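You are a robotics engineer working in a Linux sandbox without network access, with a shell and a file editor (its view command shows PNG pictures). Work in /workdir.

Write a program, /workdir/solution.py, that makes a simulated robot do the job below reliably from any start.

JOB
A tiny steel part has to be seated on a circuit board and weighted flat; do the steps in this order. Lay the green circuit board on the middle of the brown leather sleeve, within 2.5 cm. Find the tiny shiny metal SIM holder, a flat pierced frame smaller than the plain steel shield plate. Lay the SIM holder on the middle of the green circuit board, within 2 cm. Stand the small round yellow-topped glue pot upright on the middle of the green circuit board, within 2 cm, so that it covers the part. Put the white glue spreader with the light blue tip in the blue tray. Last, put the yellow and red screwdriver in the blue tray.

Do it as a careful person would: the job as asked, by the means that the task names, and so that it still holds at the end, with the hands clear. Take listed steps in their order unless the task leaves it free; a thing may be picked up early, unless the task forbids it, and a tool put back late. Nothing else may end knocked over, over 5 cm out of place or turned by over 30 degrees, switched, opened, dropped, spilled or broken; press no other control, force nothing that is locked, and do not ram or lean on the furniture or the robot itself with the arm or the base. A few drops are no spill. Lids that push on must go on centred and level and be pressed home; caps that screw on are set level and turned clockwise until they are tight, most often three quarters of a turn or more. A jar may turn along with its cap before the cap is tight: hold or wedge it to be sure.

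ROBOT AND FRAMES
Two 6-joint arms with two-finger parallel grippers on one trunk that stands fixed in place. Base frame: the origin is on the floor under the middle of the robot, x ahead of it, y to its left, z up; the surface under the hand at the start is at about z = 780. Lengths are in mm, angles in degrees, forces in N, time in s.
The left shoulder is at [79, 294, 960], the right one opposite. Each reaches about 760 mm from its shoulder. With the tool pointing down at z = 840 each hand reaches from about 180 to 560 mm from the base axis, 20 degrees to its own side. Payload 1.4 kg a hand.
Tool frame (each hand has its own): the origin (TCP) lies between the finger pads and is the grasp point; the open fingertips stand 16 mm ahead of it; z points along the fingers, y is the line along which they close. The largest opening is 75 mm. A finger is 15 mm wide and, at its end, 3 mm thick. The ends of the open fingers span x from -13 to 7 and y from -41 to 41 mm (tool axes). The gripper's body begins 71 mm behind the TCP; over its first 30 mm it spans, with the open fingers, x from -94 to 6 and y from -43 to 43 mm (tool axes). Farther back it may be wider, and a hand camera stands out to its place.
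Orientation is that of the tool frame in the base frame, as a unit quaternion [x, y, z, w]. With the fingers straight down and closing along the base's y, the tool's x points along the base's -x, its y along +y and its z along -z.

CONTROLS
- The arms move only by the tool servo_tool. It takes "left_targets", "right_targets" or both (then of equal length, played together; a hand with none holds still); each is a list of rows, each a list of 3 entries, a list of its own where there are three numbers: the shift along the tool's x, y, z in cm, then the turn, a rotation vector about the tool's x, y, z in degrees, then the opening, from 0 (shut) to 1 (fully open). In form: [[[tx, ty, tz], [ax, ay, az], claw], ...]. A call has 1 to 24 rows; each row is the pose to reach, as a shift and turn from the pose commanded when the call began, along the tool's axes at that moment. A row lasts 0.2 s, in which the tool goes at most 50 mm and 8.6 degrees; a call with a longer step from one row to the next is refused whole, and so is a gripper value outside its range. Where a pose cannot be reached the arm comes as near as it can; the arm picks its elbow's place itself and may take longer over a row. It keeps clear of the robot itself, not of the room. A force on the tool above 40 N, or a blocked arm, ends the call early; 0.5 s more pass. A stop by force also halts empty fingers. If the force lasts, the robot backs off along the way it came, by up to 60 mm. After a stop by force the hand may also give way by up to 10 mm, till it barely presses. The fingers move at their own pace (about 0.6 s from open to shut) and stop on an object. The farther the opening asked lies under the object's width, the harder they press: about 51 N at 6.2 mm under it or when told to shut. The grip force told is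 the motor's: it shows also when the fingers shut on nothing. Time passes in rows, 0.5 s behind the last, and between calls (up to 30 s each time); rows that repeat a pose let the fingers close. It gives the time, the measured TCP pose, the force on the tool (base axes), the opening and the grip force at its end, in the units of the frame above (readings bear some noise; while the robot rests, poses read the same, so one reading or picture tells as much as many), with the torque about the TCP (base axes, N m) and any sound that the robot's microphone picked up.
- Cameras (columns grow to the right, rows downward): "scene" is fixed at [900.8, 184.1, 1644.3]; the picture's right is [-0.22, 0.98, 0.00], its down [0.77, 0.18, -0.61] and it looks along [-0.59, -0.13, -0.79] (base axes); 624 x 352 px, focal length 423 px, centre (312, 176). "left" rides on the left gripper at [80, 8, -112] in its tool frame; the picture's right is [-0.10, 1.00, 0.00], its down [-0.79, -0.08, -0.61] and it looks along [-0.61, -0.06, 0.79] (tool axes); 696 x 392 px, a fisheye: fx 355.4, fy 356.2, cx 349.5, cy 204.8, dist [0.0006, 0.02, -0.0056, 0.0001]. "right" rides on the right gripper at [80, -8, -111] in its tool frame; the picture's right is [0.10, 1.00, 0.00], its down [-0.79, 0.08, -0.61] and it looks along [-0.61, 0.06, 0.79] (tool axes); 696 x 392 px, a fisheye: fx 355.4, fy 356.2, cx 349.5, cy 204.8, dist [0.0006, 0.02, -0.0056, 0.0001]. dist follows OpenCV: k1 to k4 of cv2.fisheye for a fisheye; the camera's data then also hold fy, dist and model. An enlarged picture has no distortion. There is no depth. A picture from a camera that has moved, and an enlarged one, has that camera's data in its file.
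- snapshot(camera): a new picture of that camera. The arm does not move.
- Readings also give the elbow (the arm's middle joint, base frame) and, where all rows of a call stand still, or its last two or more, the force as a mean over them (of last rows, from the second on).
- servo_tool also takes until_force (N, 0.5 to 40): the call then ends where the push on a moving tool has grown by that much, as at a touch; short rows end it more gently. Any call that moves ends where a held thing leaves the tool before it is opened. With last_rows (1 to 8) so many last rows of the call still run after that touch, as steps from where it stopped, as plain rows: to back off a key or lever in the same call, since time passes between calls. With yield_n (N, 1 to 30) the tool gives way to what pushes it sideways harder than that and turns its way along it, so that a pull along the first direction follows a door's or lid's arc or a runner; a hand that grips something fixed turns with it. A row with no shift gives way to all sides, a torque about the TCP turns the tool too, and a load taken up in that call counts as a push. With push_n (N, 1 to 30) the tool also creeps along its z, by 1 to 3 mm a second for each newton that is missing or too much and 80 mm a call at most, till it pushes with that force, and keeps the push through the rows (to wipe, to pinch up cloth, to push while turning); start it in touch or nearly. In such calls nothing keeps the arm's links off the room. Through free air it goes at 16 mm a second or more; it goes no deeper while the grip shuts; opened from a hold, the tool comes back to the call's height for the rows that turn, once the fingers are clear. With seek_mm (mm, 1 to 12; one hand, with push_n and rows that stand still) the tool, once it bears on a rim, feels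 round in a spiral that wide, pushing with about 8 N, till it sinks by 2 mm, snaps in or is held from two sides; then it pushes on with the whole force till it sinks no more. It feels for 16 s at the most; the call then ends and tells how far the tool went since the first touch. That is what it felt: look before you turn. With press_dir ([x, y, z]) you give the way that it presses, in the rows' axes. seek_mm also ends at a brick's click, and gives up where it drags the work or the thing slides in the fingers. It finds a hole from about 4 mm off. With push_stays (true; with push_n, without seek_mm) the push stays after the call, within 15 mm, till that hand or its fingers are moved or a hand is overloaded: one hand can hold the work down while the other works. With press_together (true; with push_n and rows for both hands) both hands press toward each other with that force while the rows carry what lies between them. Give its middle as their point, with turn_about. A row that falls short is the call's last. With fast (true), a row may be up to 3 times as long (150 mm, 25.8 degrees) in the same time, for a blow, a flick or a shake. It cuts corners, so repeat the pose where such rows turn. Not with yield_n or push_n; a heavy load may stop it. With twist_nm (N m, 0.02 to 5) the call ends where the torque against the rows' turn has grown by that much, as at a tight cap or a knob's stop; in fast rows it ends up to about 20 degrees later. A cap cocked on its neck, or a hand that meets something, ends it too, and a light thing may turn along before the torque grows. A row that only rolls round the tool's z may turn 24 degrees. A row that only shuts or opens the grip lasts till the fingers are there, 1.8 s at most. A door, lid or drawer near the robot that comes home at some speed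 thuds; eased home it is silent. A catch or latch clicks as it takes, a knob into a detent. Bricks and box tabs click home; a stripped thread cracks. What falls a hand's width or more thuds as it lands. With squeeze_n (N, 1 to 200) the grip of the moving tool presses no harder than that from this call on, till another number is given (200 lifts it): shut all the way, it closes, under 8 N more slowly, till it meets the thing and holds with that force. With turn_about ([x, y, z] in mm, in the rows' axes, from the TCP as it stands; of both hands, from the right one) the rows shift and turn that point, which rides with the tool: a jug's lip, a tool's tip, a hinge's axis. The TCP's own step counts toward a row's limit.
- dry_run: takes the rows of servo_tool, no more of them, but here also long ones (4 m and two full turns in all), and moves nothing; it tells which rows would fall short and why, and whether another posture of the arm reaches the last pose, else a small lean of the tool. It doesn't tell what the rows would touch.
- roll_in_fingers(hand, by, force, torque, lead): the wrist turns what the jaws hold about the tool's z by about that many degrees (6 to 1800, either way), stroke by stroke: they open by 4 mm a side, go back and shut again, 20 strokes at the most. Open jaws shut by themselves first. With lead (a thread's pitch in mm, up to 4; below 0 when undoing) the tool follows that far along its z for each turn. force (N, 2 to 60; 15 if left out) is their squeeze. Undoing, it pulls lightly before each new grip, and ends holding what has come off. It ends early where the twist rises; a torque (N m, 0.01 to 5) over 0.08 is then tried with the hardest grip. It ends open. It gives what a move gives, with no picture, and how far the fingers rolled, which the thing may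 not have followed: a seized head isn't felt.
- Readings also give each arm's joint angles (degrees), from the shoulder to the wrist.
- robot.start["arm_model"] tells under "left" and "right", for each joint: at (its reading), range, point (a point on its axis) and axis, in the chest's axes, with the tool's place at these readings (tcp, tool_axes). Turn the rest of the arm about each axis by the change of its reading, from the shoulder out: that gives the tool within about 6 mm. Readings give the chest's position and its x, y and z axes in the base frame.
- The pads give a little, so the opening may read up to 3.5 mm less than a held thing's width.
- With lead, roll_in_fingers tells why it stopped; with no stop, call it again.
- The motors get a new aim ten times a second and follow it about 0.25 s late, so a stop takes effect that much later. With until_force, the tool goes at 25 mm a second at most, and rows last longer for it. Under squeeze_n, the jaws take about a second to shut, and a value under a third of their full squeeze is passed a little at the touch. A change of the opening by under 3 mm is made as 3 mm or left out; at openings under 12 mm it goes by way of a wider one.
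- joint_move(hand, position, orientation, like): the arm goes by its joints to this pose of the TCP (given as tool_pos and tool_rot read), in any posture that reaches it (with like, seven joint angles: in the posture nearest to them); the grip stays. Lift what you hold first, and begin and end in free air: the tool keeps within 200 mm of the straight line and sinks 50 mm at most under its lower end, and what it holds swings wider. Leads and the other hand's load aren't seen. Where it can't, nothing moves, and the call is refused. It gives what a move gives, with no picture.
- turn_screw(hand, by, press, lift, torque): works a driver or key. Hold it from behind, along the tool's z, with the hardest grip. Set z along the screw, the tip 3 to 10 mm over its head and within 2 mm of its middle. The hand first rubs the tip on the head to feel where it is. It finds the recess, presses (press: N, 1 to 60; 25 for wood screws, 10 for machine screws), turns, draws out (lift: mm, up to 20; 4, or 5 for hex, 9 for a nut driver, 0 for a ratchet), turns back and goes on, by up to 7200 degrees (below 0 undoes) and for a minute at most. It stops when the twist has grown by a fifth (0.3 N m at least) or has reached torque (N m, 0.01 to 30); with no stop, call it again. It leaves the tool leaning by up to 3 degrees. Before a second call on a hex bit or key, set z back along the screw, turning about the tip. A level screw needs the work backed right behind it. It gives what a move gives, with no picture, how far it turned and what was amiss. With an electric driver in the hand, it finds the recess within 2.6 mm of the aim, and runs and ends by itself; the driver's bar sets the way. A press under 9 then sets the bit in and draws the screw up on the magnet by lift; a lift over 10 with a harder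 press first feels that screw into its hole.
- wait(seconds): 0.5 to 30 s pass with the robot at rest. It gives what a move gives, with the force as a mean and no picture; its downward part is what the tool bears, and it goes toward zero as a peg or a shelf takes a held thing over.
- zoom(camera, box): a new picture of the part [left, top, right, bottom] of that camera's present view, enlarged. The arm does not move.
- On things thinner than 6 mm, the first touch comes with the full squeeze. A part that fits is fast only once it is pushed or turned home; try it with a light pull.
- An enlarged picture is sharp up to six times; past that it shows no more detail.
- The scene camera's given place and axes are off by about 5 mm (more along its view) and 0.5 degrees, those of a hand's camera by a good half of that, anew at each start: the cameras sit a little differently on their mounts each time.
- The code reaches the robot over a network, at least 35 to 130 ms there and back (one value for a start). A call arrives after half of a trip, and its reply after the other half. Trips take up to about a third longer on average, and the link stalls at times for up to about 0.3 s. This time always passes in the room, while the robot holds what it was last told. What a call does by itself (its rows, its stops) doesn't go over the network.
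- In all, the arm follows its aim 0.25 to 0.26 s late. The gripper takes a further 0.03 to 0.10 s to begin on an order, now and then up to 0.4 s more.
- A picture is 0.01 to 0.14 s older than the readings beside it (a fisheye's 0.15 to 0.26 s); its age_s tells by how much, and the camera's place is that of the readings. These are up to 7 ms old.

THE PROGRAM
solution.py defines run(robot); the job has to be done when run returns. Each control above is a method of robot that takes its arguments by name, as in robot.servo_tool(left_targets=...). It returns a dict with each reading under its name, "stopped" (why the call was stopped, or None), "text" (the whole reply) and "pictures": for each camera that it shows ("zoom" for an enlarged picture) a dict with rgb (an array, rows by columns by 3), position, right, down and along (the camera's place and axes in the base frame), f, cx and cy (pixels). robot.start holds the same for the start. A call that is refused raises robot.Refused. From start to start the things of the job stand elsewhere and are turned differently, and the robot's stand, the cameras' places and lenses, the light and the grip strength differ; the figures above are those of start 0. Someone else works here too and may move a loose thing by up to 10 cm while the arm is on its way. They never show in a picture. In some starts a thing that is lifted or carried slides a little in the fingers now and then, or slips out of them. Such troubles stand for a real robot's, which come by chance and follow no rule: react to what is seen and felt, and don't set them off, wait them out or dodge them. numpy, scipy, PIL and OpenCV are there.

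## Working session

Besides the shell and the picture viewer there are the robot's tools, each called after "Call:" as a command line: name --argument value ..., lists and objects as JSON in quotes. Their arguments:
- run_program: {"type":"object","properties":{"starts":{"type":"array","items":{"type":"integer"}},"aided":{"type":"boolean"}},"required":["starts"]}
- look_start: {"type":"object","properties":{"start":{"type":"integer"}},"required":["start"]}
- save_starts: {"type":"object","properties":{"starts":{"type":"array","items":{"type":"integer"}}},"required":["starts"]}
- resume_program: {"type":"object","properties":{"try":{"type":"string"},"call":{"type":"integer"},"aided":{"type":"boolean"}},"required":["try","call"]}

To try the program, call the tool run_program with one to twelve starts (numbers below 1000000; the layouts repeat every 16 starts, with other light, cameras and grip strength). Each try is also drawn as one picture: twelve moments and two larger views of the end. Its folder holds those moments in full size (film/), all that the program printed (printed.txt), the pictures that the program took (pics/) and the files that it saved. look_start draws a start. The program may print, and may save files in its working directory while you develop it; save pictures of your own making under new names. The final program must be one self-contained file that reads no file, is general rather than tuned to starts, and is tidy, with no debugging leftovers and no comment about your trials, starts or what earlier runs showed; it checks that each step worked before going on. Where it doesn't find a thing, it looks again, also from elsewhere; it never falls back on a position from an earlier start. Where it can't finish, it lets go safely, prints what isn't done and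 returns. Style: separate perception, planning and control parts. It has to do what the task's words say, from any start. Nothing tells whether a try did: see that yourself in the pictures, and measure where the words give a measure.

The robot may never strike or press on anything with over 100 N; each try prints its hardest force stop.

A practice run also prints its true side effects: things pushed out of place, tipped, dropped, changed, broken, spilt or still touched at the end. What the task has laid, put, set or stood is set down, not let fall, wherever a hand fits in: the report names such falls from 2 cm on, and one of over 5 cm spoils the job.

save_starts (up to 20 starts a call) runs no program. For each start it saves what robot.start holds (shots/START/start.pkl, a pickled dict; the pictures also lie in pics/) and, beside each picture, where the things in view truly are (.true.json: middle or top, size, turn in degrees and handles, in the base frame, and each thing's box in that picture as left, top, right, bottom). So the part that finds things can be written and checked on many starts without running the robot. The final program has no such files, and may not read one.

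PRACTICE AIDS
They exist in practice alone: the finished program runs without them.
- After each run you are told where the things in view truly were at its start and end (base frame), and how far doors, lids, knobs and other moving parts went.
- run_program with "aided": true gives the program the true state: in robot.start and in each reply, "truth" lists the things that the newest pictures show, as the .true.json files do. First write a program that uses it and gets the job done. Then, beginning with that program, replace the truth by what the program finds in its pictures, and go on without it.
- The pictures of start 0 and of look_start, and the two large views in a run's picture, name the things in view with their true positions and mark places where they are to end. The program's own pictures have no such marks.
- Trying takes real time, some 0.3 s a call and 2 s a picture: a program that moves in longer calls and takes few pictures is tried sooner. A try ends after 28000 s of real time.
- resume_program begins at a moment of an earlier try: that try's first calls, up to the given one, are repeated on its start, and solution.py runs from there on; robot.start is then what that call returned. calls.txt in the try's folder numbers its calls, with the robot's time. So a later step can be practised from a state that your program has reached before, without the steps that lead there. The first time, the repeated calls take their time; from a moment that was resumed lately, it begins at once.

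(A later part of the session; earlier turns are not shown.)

Call:
run_program --starts '[78,94,107,101,99,103]' --aided true

```text
start 78: the program ran to its end; ended at 452 s after 485 calls; force stops 0; side effects: none; picture: runs/022_start78/film.png
truly, at the start (base frame, mm): green circuit board middle [549.0, 370.0, 781.0], turned -92.0 degrees; brown leather phone sleeve middle [474.0, 38.0, 782.0], turned -35.0 degrees; sim holder middle [468.0, -76.0, 781.0], turned 26.0 degrees; screen glue pot middle [350.0, 305.0, 786.0], turned -87.0 degrees; glue spreader middle [332.0, -40.0, 786.0], turned -47.0 degrees; parts tray top [420.0, -320.0, 783.0], turned 0.0 degrees; yellow and red screwdriver middle [688.0, -43.0, 808.0], turned -75.0 degrees; black circuit board middle [420.0, -250.0, 785.0], turned 5.0 degrees; parts tray middle [420.0, -320.0, 800.0], turned 0.0 degrees; spare phone battery middle [420.0, -370.0, 786.0], turned 2.0 degrees; mobile phone middle [597.0, -176.0, 784.0], turned 2.0 degrees; white corner bracket middle [595.0, 13.0, 781.0], turned -90.0 degrees; spare phone battery middle [600.0, -294.0, 782.0], turned -88.0 degrees; remote number six key middle [649.0, -77.0, 797.0], slid to -0.0 (shut 0.0, open 1.0); heating plate dial middle [586.0, 323.0, 811.0], turned to 0.0 degrees (shut 0.0, open 270.0); remote number three key middle [660.0, -76.0, 797.0], slid to -0.0 (shut 0.0, open 1.0)
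truly, at the end (base frame, mm): green circuit board middle [472.0, 36.0, 786.0], turned -34.0 degrees; brown leather phone sleeve middle [474.0, 38.0, 782.0], turned -35.0 degrees; screen glue pot middle [470.0, 33.0, 796.0], turned -18.0 degrees; glue spreader middle [362.0, -306.0, 790.0], turned -92.0 degrees; parts tray top [419.0, -320.0, 783.0], turned 0.0 degrees; yellow and red screwdriver middle [481.0, -356.0, 794.0], turned 88.0 degrees; spare phone battery middle [420.0, -370.0, 786.0], turned 2.0 degrees; parts tray middle [419.0, -320.0, 800.0], turned 0.0 degrees; black circuit board middle [420.0, -250.0, 785.0], turned 5.0 degrees; spare phone battery middle [600.0, -294.0, 782.0], turned -88.0 degrees
truly, parts that move: remote number six key slides from 0 (shut) to 1 (open) mm: -0 at the start, -0 to -0 on the way, -0 at the end; heating plate dial turns from 0 (shut) to 270 (open) degrees: 0 at the start, 0 to 0 on the way, 0 at the end; remote number three key slides from 0 (shut) to 1 (open) mm: -0 at the start, -0 to -0 on the way, -0 at the end; charger start key slides from 0 (shut) to 2 (open) mm: -0 at the start, -0 to -0 on the way, -0 at the end; cell tester slider slides from 0 (shut) to 4 (open) mm: -0 at the start, -0 to -0 on the way, -0 at the end; remote list key slides from 0 (shut) to 1 (open) mm: -0 at the start, -0 to -0 on the way, -0 at the end; remote number seven key slides from 0 (shut) to 1 (open) mm: -0 at the start, -0 to -0 on the way, -0 at the end; remote number zero key slides from 0 (shut) to 1 (open) mm: -0 at the start, -0 to -0 on the way, -0 at the end
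done: lay the circuit board on the sleeve
done: lay the SIM holder on the circuit board
done: stand the glue pot on the SIM holder
setback: the glue spreader is not where it was
done: put the glue spreader in the tray
done: put the screwdriver in the tray

start 94: the program ran to its end; ended at 433 s after 419 calls; force stops 0; side effects: none; picture: runs/022_start94/film.png
truly, at the start (base frame, mm): green circuit board middle [549.0, 370.0, 781.0], turned -92.0 degrees; brown leather phone sleeve middle [474.0, 38.0, 782.0], turned -35.0 degrees; sim holder middle [468.0, -76.0, 781.0], turned 26.0 degrees; screen glue pot middle [350.0, 305.0, 786.0], turned -87.0 degrees; glue spreader middle [332.0, -40.0, 786.0], turned -47.0 degrees; parts tray top [420.0, -320.0, 783.0], turned 0.0 degrees; yellow and red screwdriver middle [688.0, -43.0, 808.0], turned -75.0 degrees; black circuit board middle [420.0, -250.0, 785.0], turned 5.0 degrees; parts tray middle [420.0, -320.0, 800.0], turned 0.0 degrees; spare phone battery middle [420.0, -370.0, 786.0], turned 2.0 degrees; mobile phone middle [597.0, -176.0, 784.0], turned 2.0 degrees; white corner bracket middle [595.0, 13.0, 781.0], turned -90.0 degrees; spare phone battery middle [600.0, -294.0, 782.0], turned -88.0 degrees; heating plate dial middle [586.0, 323.0, 811.0], turned to 0.0 degrees (shut 0.0, open 270.0); tweezers upper leg middle [669.0, 0.0, 784.0], turned to -0.0 degrees (shut 0.0, open 3.0); charger start key middle [573.0, -413.0, 797.0], slid to -0.0 (shut 0.0, open 2.0)
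truly, at the end (base frame, mm): green circuit board middle [475.0, 42.0, 786.0], turned 160.0 degrees; brown leather phone sleeve middle [474.0, 38.0, 782.0], turned -35.0 degrees; screen glue pot middle [478.0, 43.0, 796.0], turned 148.0 degrees; glue spreader middle [359.0, -279.0, 790.0], turned 90.0 degrees; parts tray top [417.0, -320.0, 783.0], turned 0.0 degrees; yellow and red screwdriver middle [482.0, -357.0, 794.0], turned 89.0 degrees; spare phone battery middle [418.0, -370.0, 786.0], turned 2.0 degrees; parts tray middle [417.0, -320.0, 800.0], turned 0.0 degrees; black circuit board middle [418.0, -250.0, 785.0], turned 5.0 degrees; charger start key middle [573.0, -413.0, 797.0], slid to -0.0 (shut 0.0, open 2.0); spare phone battery middle [600.0, -294.0, 782.0], turned -88.0 degrees
truly, parts that move: heating plate dial turns from 0 (shut) to 270 (open) degrees: 0 at the start, 0 to 0 on the way, 0 at the end; tweezers upper leg turns from 0 (shut) to 3 (open) degrees: -0 at the start, -0 to -0 on the way, -0 at the end; charger start key slides from 0 (shut) to 2 (open) mm: -0 at the start, -0 to -0 on the way, -0 at the end; cell tester slider slides from 0 (shut) to 4 (open) mm: -0 at the start, -0 to -0 on the way, -0 at the end; remote list key slides from 0 (shut) to 1 (open) mm: -0 at the start, -0 to -0 on the way, -0 at the end; remote volume down key slides from 0 (shut) to 1 (open) mm: -0 at the start, -0 to -0 on the way, -0 at the end; remote number zero key slides from 0 (shut) to 1 (open) mm: -0 at the start, -0 to -0 on the way, -0 at the end; remote number seven key slides from 0 (shut) to 1 (open) mm: -0 at the start, -0 to -0 on the way, -0 at the end
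done: lay the circuit board on the sleeve
done: lay the SIM holder on the circuit board
done: stand the glue pot on the SIM holder
done: put the glue spreader in the tray
done: put the screwdriver in the tray

start 107: the program ran to its end; ended at 418 s after 420 calls; force stops 0; side effects: none; picture: runs/022_start107/film.png
truly, at the start (base frame, mm): green circuit board middle [406.0, 300.0, 781.0], turned 176.0 degrees; brown leather phone sleeve middle [499.0, 127.0, 782.0], turned -82.0 degrees; sim holder middle [518.0, 11.0, 781.0], turned 90.0 degrees; screen glue pot middle [359.0, 243.0, 786.0], turned -2.0 degrees; glue spreader middle [318.0, -37.0, 786.0], turned 108.0 degrees; parts tray top [420.0, -270.0, 783.0], turned 0.0 degrees; yellow and red screwdriver middle [688.0, 7.0, 808.0], turned -75.0 degrees; black circuit board middle [420.0, -200.0, 785.0], turned 5.0 degrees; parts tray middle [420.0, -270.0, 800.0], turned 0.0 degrees; spare phone battery middle [420.0, -320.0, 786.0], turned 2.0 degrees; mobile phone middle [597.0, -126.0, 784.0], turned 2.0 degrees; heating plate dial middle [586.0, 373.0, 811.0], turned to 0.0 degrees (shut 0.0, open 270.0); spare phone battery middle [600.0, -244.0, 782.0], turned -88.0 degrees; charger start key middle [573.0, -363.0, 797.0], slid to -0.0 (shut 0.0, open 2.0); white corner bracket middle [595.0, 63.0, 781.0], turned -90.0 degrees; heating plate middle [660.0, 435.0, 815.0], turned -90.0 degrees
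truly, at the end (base frame, mm): green circuit board middle [498.0, 123.0, 786.0], turned -113.0 degrees; brown leather phone sleeve middle [499.0, 127.0, 782.0], turned -82.0 degrees; screen glue pot middle [495.0, 123.0, 796.0], turned 5.0 degrees; glue spreader middle [367.0, -230.0, 790.0], turned 90.0 degrees; parts tray top [420.0, -270.0, 783.0], turned 0.0 degrees; yellow and red screwdriver middle [489.0, -304.0, 794.0], turned 92.0 degrees; spare phone battery middle [420.0, -320.0, 786.0], turned 2.0 degrees; parts tray middle [420.0, -270.0, 800.0], turned 0.0 degrees; black circuit board middle [420.0, -200.0, 785.0], turned 5.0 degrees; charger start key middle [573.0, -363.0, 797.0], slid to -0.0 (shut 0.0, open 2.0)
truly, parts that move: heating plate dial turns from 0 (shut) to 270 (open) degrees: 0 at the start, 0 to 0 on the way, 0 at the end; charger start key slides from 0 (shut) to 2 (open) mm: -0 at the start, -0 to -0 on the way, -0 at the end; cell tester slider slides from 0 (shut) to 4 (open) mm: -0 at the start, -0 to -0 on the way, -0 at the end; remote list key slides from 0 (shut) to 1 (open) mm: -0 at the start, -0 to -0 on the way, -0 at the end; tweezers upper leg turns from 0 (shut) to 3 (open) degrees: -0 at the start, -0 to -0 on the way, -0 at the end; remote number seven key slides from 0 (shut) to 1 (open) mm: -0 at the start, -0 to -0 on the way, -0 at the end; remote number zero key slides from 0 (shut) to 1 (open) mm: -0 at the start, -0 to -0 on the way, -0 at the end; remote number four key slides from 0 (shut) to 1 (open) mm: -0 at the start, -0 to -0 on the way, -0 at the end
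done: lay the circuit board on the sleeve
done: lay the SIM holder on the circuit board
done: stand the glue pot on the SIM holder
done: put the glue spreader in the tray
done: put the screwdriver in the tray

start 101: the program ran to its end; ended at 456 s after 413 calls; force stops 0; side effects: none; picture: runs/022_start101/film.png
truly, at the start (base frame, mm): green circuit board middle [488.0, 354.0, 781.0], turned -10.0 degrees; brown leather phone sleeve middle [430.0, 220.0, 782.0], turned -68.0 degrees; sim holder middle [523.0, 116.0, 781.0], turned 69.0 degrees; screen glue pot middle [326.0, 351.0, 786.0], turned -50.0 degrees; glue spreader middle [314.0, -64.0, 786.0], turned 67.0 degrees; parts tray top [420.0, -270.0, 783.0], turned 0.0 degrees; yellow and red screwdriver middle [688.0, 7.0, 808.0], turned -75.0 degrees; black circuit board middle [420.0, -200.0, 785.0], turned 5.0 degrees; parts tray middle [420.0, -270.0, 800.0], turned 0.0 degrees; spare phone battery middle [420.0, -320.0, 786.0], turned 2.0 degrees; white corner bracket middle [595.0, 63.0, 781.0], turned -90.0 degrees; mobile phone middle [597.0, -126.0, 784.0], turned 2.0 degrees; heating plate dial middle [586.0, 373.0, 811.0], turned to 0.0 degrees (shut 0.0, open 270.0); spare phone battery middle [600.0, -244.0, 782.0], turned -88.0 degrees; phone battery middle [646.0, 126.0, 786.0], turned -125.0 degrees; tweezers upper leg middle [669.0, 50.0, 784.0], turned to -0.0 degrees (shut 0.0, open 3.0)
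truly, at the end (base frame, mm): green circuit board middle [431.0, 218.0, 786.0], turned -68.0 degrees; brown leather phone sleeve middle [430.0, 220.0, 782.0], turned -68.0 degrees; screen glue pot middle [430.0, 221.0, 796.0], turned -164.0 degrees; glue spreader middle [477.0, -263.0, 790.0], turned 90.0 degrees; parts tray top [420.0, -270.0, 783.0], turned 0.0 degrees; yellow and red screwdriver middle [352.0, -305.0, 794.0], turned 86.0 degrees; spare phone battery middle [420.0, -320.0, 786.0], turned 2.0 degrees; parts tray middle [420.0, -270.0, 800.0], turned 0.0 degrees; black circuit board middle [420.0, -200.0, 785.0], turned 5.0 degrees; charger start key middle [573.0, -363.0, 797.0], slid to -0.0 (shut 0.0, open 2.0)
truly, parts that move: heating plate dial turns from 0 (shut) to 270 (open) degrees: 0 at the start, 0 to 0 on the way, 0 at the end; tweezers upper leg turns from 0 (shut) to 3 (open) degrees: -0 at the start, -0 to -0 on the way, -0 at the end; charger start key slides from 0 (shut) to 2 (open) mm: -0 at the start, -0 to -0 on the way, -0 at the end; cell tester slider slides from 0 (shut) to 4 (open) mm: -0 at the start, -0 to -0 on the way, -0 at the end; remote list key slides from 0 (shut) to 1 (open) mm: -0 at the start, -0 to -0 on the way, -0 at the end; remote number seven key slides from 0 (shut) to 1 (open) mm: -0 at the start, -0 to -0 on the way, -0 at the end; remote number eight key slides from 0 (shut) to 1 (open) mm: -0 at the start, -0 to -0 on the way, -0 at the end; remote battery cover slides from 0 (shut) to 50 (open) mm: 0 at the start, 0 to 0 on the way, 0 at the end
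setback: the circuit board has been moved
done: lay the circuit board on the sleeve
done: lay the SIM holder on the circuit board
done: stand the glue pot on the SIM holder
done: put the glue spreader in the tray
done: put the screwdriver in the tray

start 99: the program ran to its end; ended at 419 s after 390 calls; force stops 0; side effects: none; picture: runs/022_start99/film.png
truly, at the start (base frame, mm): green circuit board middle [441.0, 351.0, 781.0], turned -77.0 degrees; brown leather phone sleeve middle [443.0, 179.0, 782.0], turned -166.0 degrees; sim holder middle [493.0, -30.0, 781.0], turned -179.0 degrees; screen glue pot middle [328.0, 278.0, 786.0], turned 121.0 degrees; glue spreader middle [354.0, -41.0, 786.0], turned -80.0 degrees; parts tray top [420.0, -270.0, 783.0], turned 0.0 degrees; yellow and red screwdriver middle [688.0, 7.0, 808.0], turned -75.0 degrees; black circuit board middle [420.0, -200.0, 785.0], turned 5.0 degrees; parts tray middle [420.0, -270.0, 800.0], turned 0.0 degrees; spare phone battery middle [420.0, -320.0, 786.0], turned 2.0 degrees; white corner bracket middle [595.0, 63.0, 781.0], turned -90.0 degrees; cell tester middle [605.0, 265.0, 794.0], turned -90.0 degrees; mobile phone middle [597.0, -126.0, 784.0], turned 2.0 degrees; heating plate dial middle [586.0, 373.0, 811.0], turned to 0.0 degrees (shut 0.0, open 270.0); phone battery middle [646.0, 126.0, 786.0], turned -125.0 degrees; spare phone battery middle [600.0, -244.0, 782.0], turned -88.0 degrees
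truly, at the end (base frame, mm): green circuit board middle [441.0, 179.0, 786.0], turned 14.0 degrees; brown leather phone sleeve middle [443.0, 179.0, 782.0], turned -166.0 degrees; screen glue pot middle [440.0, 177.0, 796.0], turned 138.0 degrees; glue spreader middle [373.0, -226.0, 790.0], turned 89.0 degrees; parts tray top [423.0, -270.0, 783.0], turned 0.0 degrees; yellow and red screwdriver middle [491.0, -306.0, 794.0], turned 92.0 degrees; spare phone battery middle [422.0, -320.0, 786.0], turned 2.0 degrees; parts tray middle [423.0, -270.0, 800.0], turned 0.0 degrees; black circuit board middle [423.0, -200.0, 785.0], turned 5.0 degrees; charger start key middle [573.0, -363.0, 797.0], slid to -0.0 (shut 0.0, open 2.0)
truly, parts that move: heating plate dial turns from 0 (shut) to 270 (open) degrees: 0 at the start, 0 to 0 on the way, 0 at the end; charger start key slides from 0 (shut) to 2 (open) mm: -0 at the start, -0 to -0 on the way, -0 at the end; cell tester slider slides from 0 (shut) to 4 (open) mm: -0 at the start, -0 to -0 on the way, -0 at the end; tweezers upper leg turns from 0 (shut) to 3 (open) degrees: -0 at the start, -0 to -0 on the way, -0 at the end; remote list key slides from 0 (shut) to 1 (open) mm: -0 at the start, -0 to -0 on the way, -0 at the end; remote number seven key slides from 0 (shut) to 1 (open) mm: -0 at the start, -0 to -0 on the way, -0 at the end; remote number zero key slides from 0 (shut) to 1 (open) mm: -0 at the start, -0 to -0 on the way, -0 at the end; remote last key slides from 0 (shut) to 1 (open) mm: -0 at the start, -0 to -0 on the way, -0 at the end
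done: lay the circuit board on the sleeve
done: lay the SIM holder on the circuit board
done: stand the glue pot on the SIM holder
done: put the glue spreader in the tray
done: put the screwdriver in the tray

start 103: the program ran to its end; ended at 474 s after 475 calls; force stops 0; side effects: none; picture: runs/022_start103/film.png
truly, at the start (base frame, mm): green circuit board middle [484.0, 428.0, 781.0], turned 52.0 degrees; brown leather phone sleeve middle [351.0, 297.0, 782.0], turned 98.0 degrees; sim holder middle [435.0, 9.0, 781.0], turned -161.0 degrees; screen glue pot middle [348.0, 429.0, 786.0], turned -27.0 degrees; glue spreader middle [349.0, 109.0, 786.0], turned -69.0 degrees; parts tray top [420.0, -220.0, 783.0], turned 0.0 degrees; yellow and red screwdriver middle [688.0, 57.0, 808.0], turned -75.0 degrees; black circuit board middle [420.0, -150.0, 785.0], turned 5.0 degrees; parts tray middle [420.0, -220.0, 800.0], turned 0.0 degrees; spare phone battery middle [420.0, -270.0, 786.0], turned 2.0 degrees; mobile phone middle [597.0, -76.0, 784.0], turned 2.0 degrees; white corner bracket middle [595.0, 113.0, 781.0], turned -90.0 degrees; spare phone battery middle [600.0, -194.0, 782.0], turned -88.0 degrees; heating plate dial middle [586.0, 423.0, 811.0], turned to 0.0 degrees (shut 0.0, open 270.0)
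truly, at the end (base frame, mm): green circuit board middle [350.0, 296.0, 786.0], turned 98.0 degrees; brown leather phone sleeve middle [351.0, 297.0, 782.0], turned 98.0 degrees; screen glue pot middle [350.0, 293.0, 796.0], turned 69.0 degrees; glue spreader middle [477.0, -193.0, 790.0], turned -91.0 degrees; parts tray top [420.0, -220.0, 783.0], turned 0.0 degrees; yellow and red screwdriver middle [357.0, -247.0, 794.0], turned 88.0 degrees; spare phone battery middle [420.0, -270.0, 786.0], turned 2.0 degrees; parts tray middle [420.0, -220.0, 800.0], turned 0.0 degrees; black circuit board middle [420.0, -150.0, 785.0], turned 5.0 degrees; heating plate dial middle [586.0, 423.0, 811.0], turned to 0.0 degrees (shut 0.0, open 270.0); charger start key middle [573.0, -313.0, 797.0], slid to -0.0 (shut 0.0, open 2.0); cell tester middle [605.0, 315.0, 794.0], turned -90.0 degrees; cell tester slider middle [623.0, 343.0, 807.0], slid to -0.0 (shut 0.0, open 4.0)
truly, parts that move: heating plate dial turns from 0 (shut) to 270 (open) degrees: 0 at the start, 0 to 0 on the way, 0 at the end; cell tester slider slides from 0 (shut) to 4 (open) mm: -0 at the start, -0 to -0 on the way, -0 at the end; charger start key slides from 0 (shut) to 2 (open) mm: -0 at the start, -0 to -0 on the way, -0 at the end; tweezers upper leg turns from 0 (shut) to 3 (open) degrees: -0 at the start, -0 to -0 on the way, -0 at the end; remote number zero key slides from 0 (shut) to 1 (open) mm: -0 at the start, -0 to -0 on the way, -0 at the end; remote list key slides from 0 (shut) to 1 (open) mm: -0 at the start, -0 to -0 on the way, -0 at the end; remote last key slides from 0 (shut) to 1 (open) mm: -0 at the start, -0 to -0 on the way, -0 at the end; remote number eight key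 slides from 0 (shut) to 1 (open) mm: -0 at the start, -0 to -0 on the way, -0 at the end
done: lay the circuit board on the sleeve
setback: stopped in row 14 (left hand): the held thing left the tool; the commanded pose is now the measured one
done: lay the SIM holder on the circuit board
done: stand the glue pot on the SIM holder
done: put the glue spreader in the tray
done: put the screwdriver in the tray
```

```bash
cd /workdir; cat dev/build.sh; wc -l dev/parts/*.py dev/sol.py; cat solution.py
```

```text
#!/bin/bash
cd /workdir; cat dev/parts/*.py > dev/sol.py
    92 dev/parts/10_geometry.py
   262 dev/parts/20_camera.py
    86 dev/parts/30_gripper.py
   274 dev/parts/40_things.py
   155 dev/parts/45_eyes.py
    96 dev/parts/47_bench.py
   107 dev/parts/50_model.py
    71 dev/parts/55_obstacles.py
   233 dev/parts/60_plan.py
   185 dev/parts/70_hand.py
   401 dev/parts/80_job.py
  1962 dev/sol.py
  3924 total
import sys; sys.path.insert(0,'/workdir/dev')
import devlog
def run(robot): devlog.run(robot)
```

```bash
cd /workdir; dev/build.sh; sed -n 1,420p dev/sol.py
```

```text
"""Seat a SIM holder on a circuit board under a glue pot, then put two tools in the tray.

Perception turns camera pictures into top views of the bench, finds the things in them and
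measures where a hand truly is by matching its camera's view to the table cloth.
Planning chooses hands, grasps and places from the arm model.
Control moves the hands under visual feedback and checks every step.
Lengths are in mm and angles in radians, in the robot's base frame.
"""
import collections
import contextlib
import copy
import functools
import itertools
from dataclasses import dataclass, field, replace

import cv2
import numpy as np
from scipy import ndimage
from scipy.optimize import least_squares
from scipy.spatial.transform import Rotation

TABLE_Z = 780.0
UP = np.array([0.0, 0.0, 1.0])
HANDS = ("left", "right")


# ======================================================================================
# Geometry
# ======================================================================================

def turn(vector):
    """Rotation matrix of a rotation vector."""
    return cv2.Rodrigues(np.asarray(vector, float))[0]


def turn_vector(matrix):
    return Rotation.from_matrix(matrix).as_rotvec()


def yaw_turn(angle):
    return turn(UP * angle)


def heading(angle):
    return np.array([np.cos(angle), np.sin(angle), 0.0])


def unit(vector):
    return vector / np.linalg.norm(vector, axis=-1, keepdims=True)


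def wrap(angle, period=2 * np.pi):
    return (angle + period / 2) % period - period / 2


def flat_distance(a, b):
    return float(np.hypot(a[0] - b[0], a[1] - b[1]))


def block(xs, ys, zs, spacing):
    """Points that fill a box, with one spacing or one for each axis."""
    lines = (np.linspace(low, high, int(np.ceil((high - low) / step)) + 1)
             for (low, high), step in zip((xs, ys, zs), np.broadcast_to(spacing, 3)))
    return np.array(list(itertools.product(*lines)))


class Pose:
    """A rigid frame: origin p and axes R (columns)."""

    def __init__(self, p, R):
        self.p = np.array(p, float)
        self.R = np.array(R, float)

    def __matmul__(self, other):
        return Pose(self.p + self.R @ other.p, self.R @ other.R)

    def inverse(self):
        return Pose(-self.R.T @ self.p, self.R.T)

    def apply(self, points):
        return np.asarray(points, float) @ self.R.T + self.p

    def shifted(self, shift):
        return Pose(self.p + shift, self.R)

    def gap(self, other):
        """Shift and rotation vector, in base axes, that lead from this pose to the other."""
        return other.p - self.p, turn_vector(other.R @ self.R.T)

    def moved(self, shift, rotation):
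        return Pose(self.p + shift, turn(rotation) @ self.R)


# ======================================================================================
# Perception: cameras, top views and the cloth map
# ======================================================================================

CLOTH_COLOUR = np.array([68.0, 97.0, 134.0])


class View:
    """A picture with its camera model (pinhole or fisheye)."""

    def __init__(self, picture):
        self.rgb = picture["rgb"]
        axes = np.array([picture["right"], picture["down"], picture["along"]], float).T
        u, _, vt = np.linalg.svd(axes)
        self.pose = Pose(picture["position"], u @ vt)
        self.focal = np.array([picture["f"], picture.get("fy", picture["f"])], float)
        self.centre = np.array([picture["cx"], picture["cy"]], float) - 0.5
        self.dist = picture.get("dist")
        self.hidden = None
        self.gains = np.ones(3, np.float32)

    def placed(self, pose):
        view = copy.copy(self)
        view.pose = pose
        return view

    def project(self, points):
        return self.pixels((np.asarray(points, float) - self.pose.p) @ self.pose.R)

    def pixels(self, local):
        """Pixels of points given in the camera's own frame."""
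        if self.dist is None:
            return local[..., :2] / np.maximum(local[..., 2:], 1e-3) * self.focal + self.centre
        radius = np.hypot(local[..., 0], local[..., 1]) + 1e-9
        angle = np.arctan2(radius, local[..., 2])
        bent = angle * np.polyval([*self.dist[::-1], 1.0], angle * angle)
        return local[..., :2] * (bent / radius)[..., None] * self.focal + self.centre

    def shows(self, points, margin=0.0):
        pixel = self.project(points)
        size = np.array(self.rgb.shape[1::-1])
        return np.all((pixel > margin - 0.6) & (pixel < size - 0.4 - margin), axis=-1)


def slide(points, eye, z):
    """The points at height z that lie on the same lines of sight as the given ones."""
    rays = points - eye
    return eye + rays * (z - eye[2]) / rays[..., 2:]


class TopView:
    """Pictures redrawn on a level plane: rows run along x, columns along y."""

    def __init__(self, views, low, high, step, z):
        self.low, self.step, self.z = np.array(low[:2], float), step, z
        self.eye = views[0].pose.p
        self.shape = tuple(int(n) for n in np.ceil((np.array(high[:2]) - self.low) / step))
        self.rgb = np.zeros(self.shape + (3,), np.float32)
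        self.valid = np.zeros(self.shape, bool)
        for view in views:
            self._draw(view)

    @classmethod
    def around(cls, views, point, radius, step, z):
        return cls(views, point[:2] - radius, point[:2] + radius, step, z)

    def world(self, cells):
        xy = self.low + np.asarray(cells, float) * self.step
        return np.concatenate([xy, np.full(xy.shape[:-1] + (1,), self.z)], axis=-1)

    def cell(self, points):
        return (np.asarray(points, float)[..., :2] - self.low) / self.step

    def cells(self, stride=1):
        return np.stack(np.mgrid[:self.shape[0]:stride, :self.shape[1]:stride], axis=-1)

    def sample(self, image, points, fill=0.0):
        return ndimage.map_coordinates(image.astype(np.float32, copy=False),
                                       np.moveaxis(self.cell(points), -1, 0), order=1, cval=fill)

    def _draw(self, view):
        stride = 12
        coarse = self.cells(stride)
        seen = coarse[view.shows(self.world(coarse))]
        if not len(seen):
            return
        low = np.maximum(seen.min(0) - 3 * stride, 0)
        high = np.minimum(seen.max(0) + 3 * stride, self.shape)
        part = np.s_[low[0]:high[0], low[1]:high[1]]
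        pixel = view.project(self.world(np.stack(np.mgrid[part], axis=-1))).astype(np.float32)
        size = np.array(view.rgb.shape[1::-1])
        inside = np.all((pixel > -0.6) & (pixel < size - 0.4), axis=-1)
        pixel[~inside] = 0
        if view.hidden is not None:
            inside &= cv2.remap(view.hidden, pixel, None, cv2.INTER_NEAREST) == 0
        middle = self.world(seen.mean(0))
        spans = view.project(middle + np.eye(3)[:2] * self.step) - view.project(middle)
        shrink = np.linalg.svd(spans)[1].min()
        source = view.rgb * view.gains
        if shrink > 1.2:
            source = cv2.GaussianBlur(source, (0, 0), 0.45 * shrink)
        drawn = cv2.remap(source, pixel, None, cv2.INTER_LINEAR, borderMode=cv2.BORDER_REPLICATE)
        self.rgb[part][inside] = drawn[inside]
        self.valid[part] |= inside


def blur(image, sigma):
    return cv2.GaussianBlur(image.astype(np.float32, copy=False), (0, 0), max(sigma, 0.3))


def disc(radius):
    size = 2 * max(1, int(round(radius))) + 1
    return cv2.getStructuringElement(cv2.MORPH_ELLIPSE, (size, size))


def morph(mask, operation, radius):
    return cv2.morphologyEx(mask.astype(np.uint8), operation, disc(radius)) > 0


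def blueness(rgb):
    return (rgb[..., 2] - rgb[..., 0]) / (rgb[..., 2] + rgb[..., 0] + 20.0)


def colour_gains(rgb):
    """Channel gains that undo light and colour cast, judged by the blue cloth in a picture."""
    pixels = rgb.reshape(-1, 3).astype(np.float32)
    blue = blueness(pixels)
    cloth = pixels[blue > max(0.06, 0.45 * np.percentile(blue, 92))]
    if len(cloth) < 0.02 * len(pixels):
        return np.ones(3, np.float32)
    return (CLOTH_COLOUR / np.median(cloth, axis=0)).astype(np.float32)


def cloth_mask(top):
    """Where a top view shows blue, with the cloth's pale stripes filled in."""
    blue = blueness(blur(top.rgb, 1.0 / top.step))
    bluish = blue[top.valid & (blue > 0.06)]
    if bluish.size < 50:
        return np.zeros(top.shape, bool)
    mask = top.valid & (blue > 0.4 * np.median(bluish))
    mask = morph(morph(mask, cv2.MORPH_OPEN, 1.5 / top.step), cv2.MORPH_CLOSE, 6.0 / top.step)
    return morph(mask & top.valid, cv2.MORPH_ERODE, 2.0 / top.step)


def cloth_pattern(top):
    """The cloth's pattern free of light and colour cast (zero elsewhere), and its mask."""
    mask = cloth_mask(top)
    weight = mask.astype(np.float32)[..., None]

    def smooth(image, millimetres):
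        sigma = millimetres / top.step
        return blur(image * weight, sigma) / (blur(weight, sigma)[..., None] + 1e-4)

    level = np.log(top.rgb[..., [0, 2]] + 12.0)
    detail = smooth(level, 0.8) - smooth(level, 7.0)
    spread = np.sqrt(smooth(detail * detail, 9.0) + 0.04 ** 2)
    return (detail / spread * weight).astype(np.float32), mask


class ClothMap:
    """The cloth as the scene camera sees it; hand cameras are located against it."""

    LOW, HIGH = (140.0, -640.0), (900.0, 700.0)
    ROUNDS = ((2.0, 56, 52, 5.0), (2.0, 44, 12, 2.5), (1.0, 32, 4, 1.0), (1.0, 26, 3, 0.7))

    def __init__(self, views):
        self.layers = {}
        for step in (1.0, 2.0):
            top = TopView(views, self.LOW, self.HIGH, step, TABLE_Z)
            self.layers[step] = (top, *cloth_pattern(top))

    def locate(self, view, guess, rough=True):
        """The camera's true pose, or None. Unless rough, the guess must be good to 10 mm."""
        pose, share, count = guess, 0.0, 0
        for step, patch, search, tolerance in self.ROUNDS[0 if rough else 1:]:
            seen, true = self._matches(view.placed(pose), step, patch, search)
            if len(seen) < 8:
                return None
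            pose, agree = self._fit(pose, seen, true, tolerance)
            share, count = agree.mean(), agree.sum()
        shift, rotation = guess.gap(pose)
        plausible = np.linalg.norm(shift) < 60 and np.linalg.norm(rotation) < 0.25
        return pose if plausible and share > 0.55 and count >= 14 else None

    def _matches(self, view, step, patch, search):
        """Pairs of table points: where the view puts a patch of cloth and where the map has it."""
        chart, known, known_mask = self.layers[step]
        radius = np.clip(1.5 * (view.pose.p[2] - TABLE_Z), 150, 300)
        middle = view.pose.p + 0.4 * radius * view.pose.R[:, 2]
        low = np.clip(np.round(chart.cell(middle - radius)), 0, chart.shape).astype(int)
        high = np.clip(np.round(chart.cell(middle + radius)), 0, chart.shape).astype(int)
        half, reach = int(patch / 2 / step), int(search / step)
        if np.any(high - low < 4 * half):
            return [], []
        top = TopView([view], chart.world(low), chart.world(high), step, TABLE_Z)
        pattern, mask = cloth_pattern(top)
        stride = int(np.clip(np.sqrt(mask.sum() / 260.0), half / 2, 2 * half))
        seen, true = [], []
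        for cell in top.cells(stride).reshape(-1, 2):
            corner = cell + low - half - reach
            span = 2 * (half + reach)
            if np.any(cell < half) or np.any(cell + half > top.shape) or np.any(corner < 0) \
                    or np.any(corner + span > chart.shape):
                continue
            own = np.s_[cell[0] - half:cell[0] + half, cell[1] - half:cell[1] + half]
            area = np.s_[corner[0]:corner[0] + span, corner[1]:corner[1] + span]
            if mask[own].mean() < 0.7 or known_mask[area].mean() < 0.4 or pattern[own].std() < 0.45:
                continue
            score = cv2.matchTemplate(known[area], pattern[own], cv2.TM_CCORR_NORMED)
            peak = refined_peak(score)
            if peak is not None and score.max() > 0.5:
                seen.append(top.world(cell))
                true.append(top.world(cell + peak - reach))
        return np.array(seen), np.array(true)

    @staticmethod
    def _fit(pose, seen, true, tolerance):
        """The camera pose that most pairs agree with."""
        rays = unit(seen - pose.p)
        scale = np.linalg.norm(seen - pose.p, axis=1)
        weight = np.minimum(1.0, 1.3 * np.median(scale) / scale)[:, None]

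        def errors(change, pick=slice(None)):
            eye = pose.p + change[:3]
            turned = rays[pick] @ turn(change[3:] / 200.0).T
            hits = eye + turned * (TABLE_Z - eye[2]) / np.minimum(turned[:, 2:], -0.05)
            return ((hits - true[pick]) * weight[pick])[:, :2]

        def improve(change, pick, rounds):
            for _ in range(rounds):
                base = errors(change, pick).ravel()
                slopes = np.stack([errors(change + e, pick).ravel() - base for e in np.eye(6) * 0.1], 1) * 10
                change = change - np.linalg.solve(slopes.T @ slopes + 1e-3 * np.eye(6),
                                                  slopes.T @ base + 1e-3 * change)
            return change

        def cost(change):
            return np.minimum(np.linalg.norm(errors(change), axis=1), tolerance).sum()

        chance = np.random.default_rng(0)
        trials = [improve(np.zeros(6), chance.choice(len(seen), 4, replace=False), 2)
                  for _ in range(150 if tolerance > 3 else 30)]
        best = min(trials, key=cost)
        for _ in range(3):
            agree = np.linalg.norm(errors(best), axis=1) < tolerance
            if agree.sum() >= 4:
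                best = improve(best, agree, 2)
        return pose.moved(best[:3], best[3:] / 200.0), agree


def refined_peak(score):
    """Row and column of a score's maximum, between cells; None if it lies on the border."""
    i, j = np.unravel_index(np.argmax(score), score.shape)
    if not (0 < i < score.shape[0] - 1 and 0 < j < score.shape[1] - 1):
        return None
    s = score[i - 1:i + 2, j - 1:j + 2].astype(float)
    slope = np.array([s[2, 1] - s[0, 1], s[1, 2] - s[1, 0]]) / 2
    mixed = (s[2, 2] + s[0, 0] - s[2, 0] - s[0, 2]) / 4
    bend = np.array([[s[2, 1] + s[0, 1] - 2 * s[1, 1], mixed], [mixed, s[1, 2] + s[1, 0] - 2 * s[1, 1]]])
    return np.array([i, j]) - np.clip(np.linalg.solve(bend - 1e-6 * np.eye(2), slope), -1, 1)


# ======================================================================================
# Perception: the gripper in its own camera
# ======================================================================================

TIP_Z = 16.0
TIP_CORNERS = np.array([[-5.5, 0.0, TIP_Z], [7.0, 0.0, TIP_Z]])
FULL_OPENING = 75.0
FINGER_SECTIONS = np.array([
    # z, front x, back x, outer y (from the pad's face)
    [16.0, 6.0, -6.0, 2.4],
    [0.0, 6.5, -20.0, 6.0],
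    [-16.0, 6.5, -35.0, 13.0],
    [-36.0, 6.5, -58.0, 22.0],
    [-50.0, 6.5, -94.0, 27.0],
    [-68.0, 6.5, -94.0, 27.0]])
FINGER_OUTLINE = np.array([
    [6.5, 4.65, 2.0], [6.3, 2.3, 15.2], [6.0, 1.95, 16.0], [5.2, 0.0, 16.0],
    [-5.1, 0.0, 16.0], [-17.3, -0.15, 1.5]])
OUTLINE_WEIGHTS = np.array([1.0, 0.3, 0.7, 0.8, 0.8]) / 3.6


def finger_points(points, side, width):
    """Points of a finger in the tool frame, for an opening of that width."""
    return (np.asarray(points, float) + [0.0, width / 2, 0.0]) * [1.0, side, 1.0]


def along_path(corners, spacing):
    """Evenly spaced points on a polyline, and its direction at each."""
    points, directions = [], []
    for a, b in itertools.pairwise(np.asarray(corners, float)):
        count = max(1, int(round(np.linalg.norm(b - a) / spacing)))
        points += [a + (b - a) * (k + 0.5) / count for k in range(count)]
        directions += [unit(b - a)] * count
    return np.array(points), np.array(directions)


def gripper_mask(view, mount, width, pad):
    """The pixels of a hand camera's picture that the gripper covers, grown by pad (mm)."""
    mask = np.zeros(view.rgb.shape[:2], np.uint8)
    to_camera = mount.inverse()
    rings = [[[x, y, z] for x in (front + pad, back - pad) for y in (-pad, outer + pad)]
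             for z, front, back, outer in FINGER_SECTIONS + [pad, 0, 0, 0]]
    solids = [finger_points(a + b, side, width) for side in (-1, 1) for a, b in itertools.pairwise(rings)]
    solids.append(list(itertools.product((-94, 9), (-66, -33, 0, 33, 66), (-62, -90))))
    for solid in solids:
        pixel = np.clip(view.pixels(to_camera.apply(solid)), -3000, 3000).astype(np.int32)
        cv2.fillConvexPoly(mask, cv2.convexHull(pixel), 1)
    return mask


def edge_field(rgb, floor):
    """Sharp edges as complex numbers: twice the normal's angle, fading out below the floor."""
    image = blur(np.sqrt(rgb.astype(np.float32)), 0.8)
    image -= 0.8 * blur(image, 3.0)
    slope = cv2.Sobel(image, cv2.CV_32F, 0, 1) / 8 + 1j * cv2.Sobel(image, cv2.CV_32F, 1, 0) / 8
    edges = np.mean(slope * slope, axis=-1) / (np.mean(np.abs(slope) ** 2, axis=-1) + floor ** 2)
    return blur(np.dstack([edges.real, edges.imag]), 0.8)


def fit_mount(view, mount, width):
    """The camera's place on the tool, corrected so that the open fingertips fit their picture."""
    reach = int(0.06 * view.focal[0])
    field = np.pad(edge_field(view.rgb, 0.1), ((3 * reach,) * 2, (3 * reach,) * 2, (0, 0)))
    places, pixels = [], []
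    for side in (-1, 1):
```

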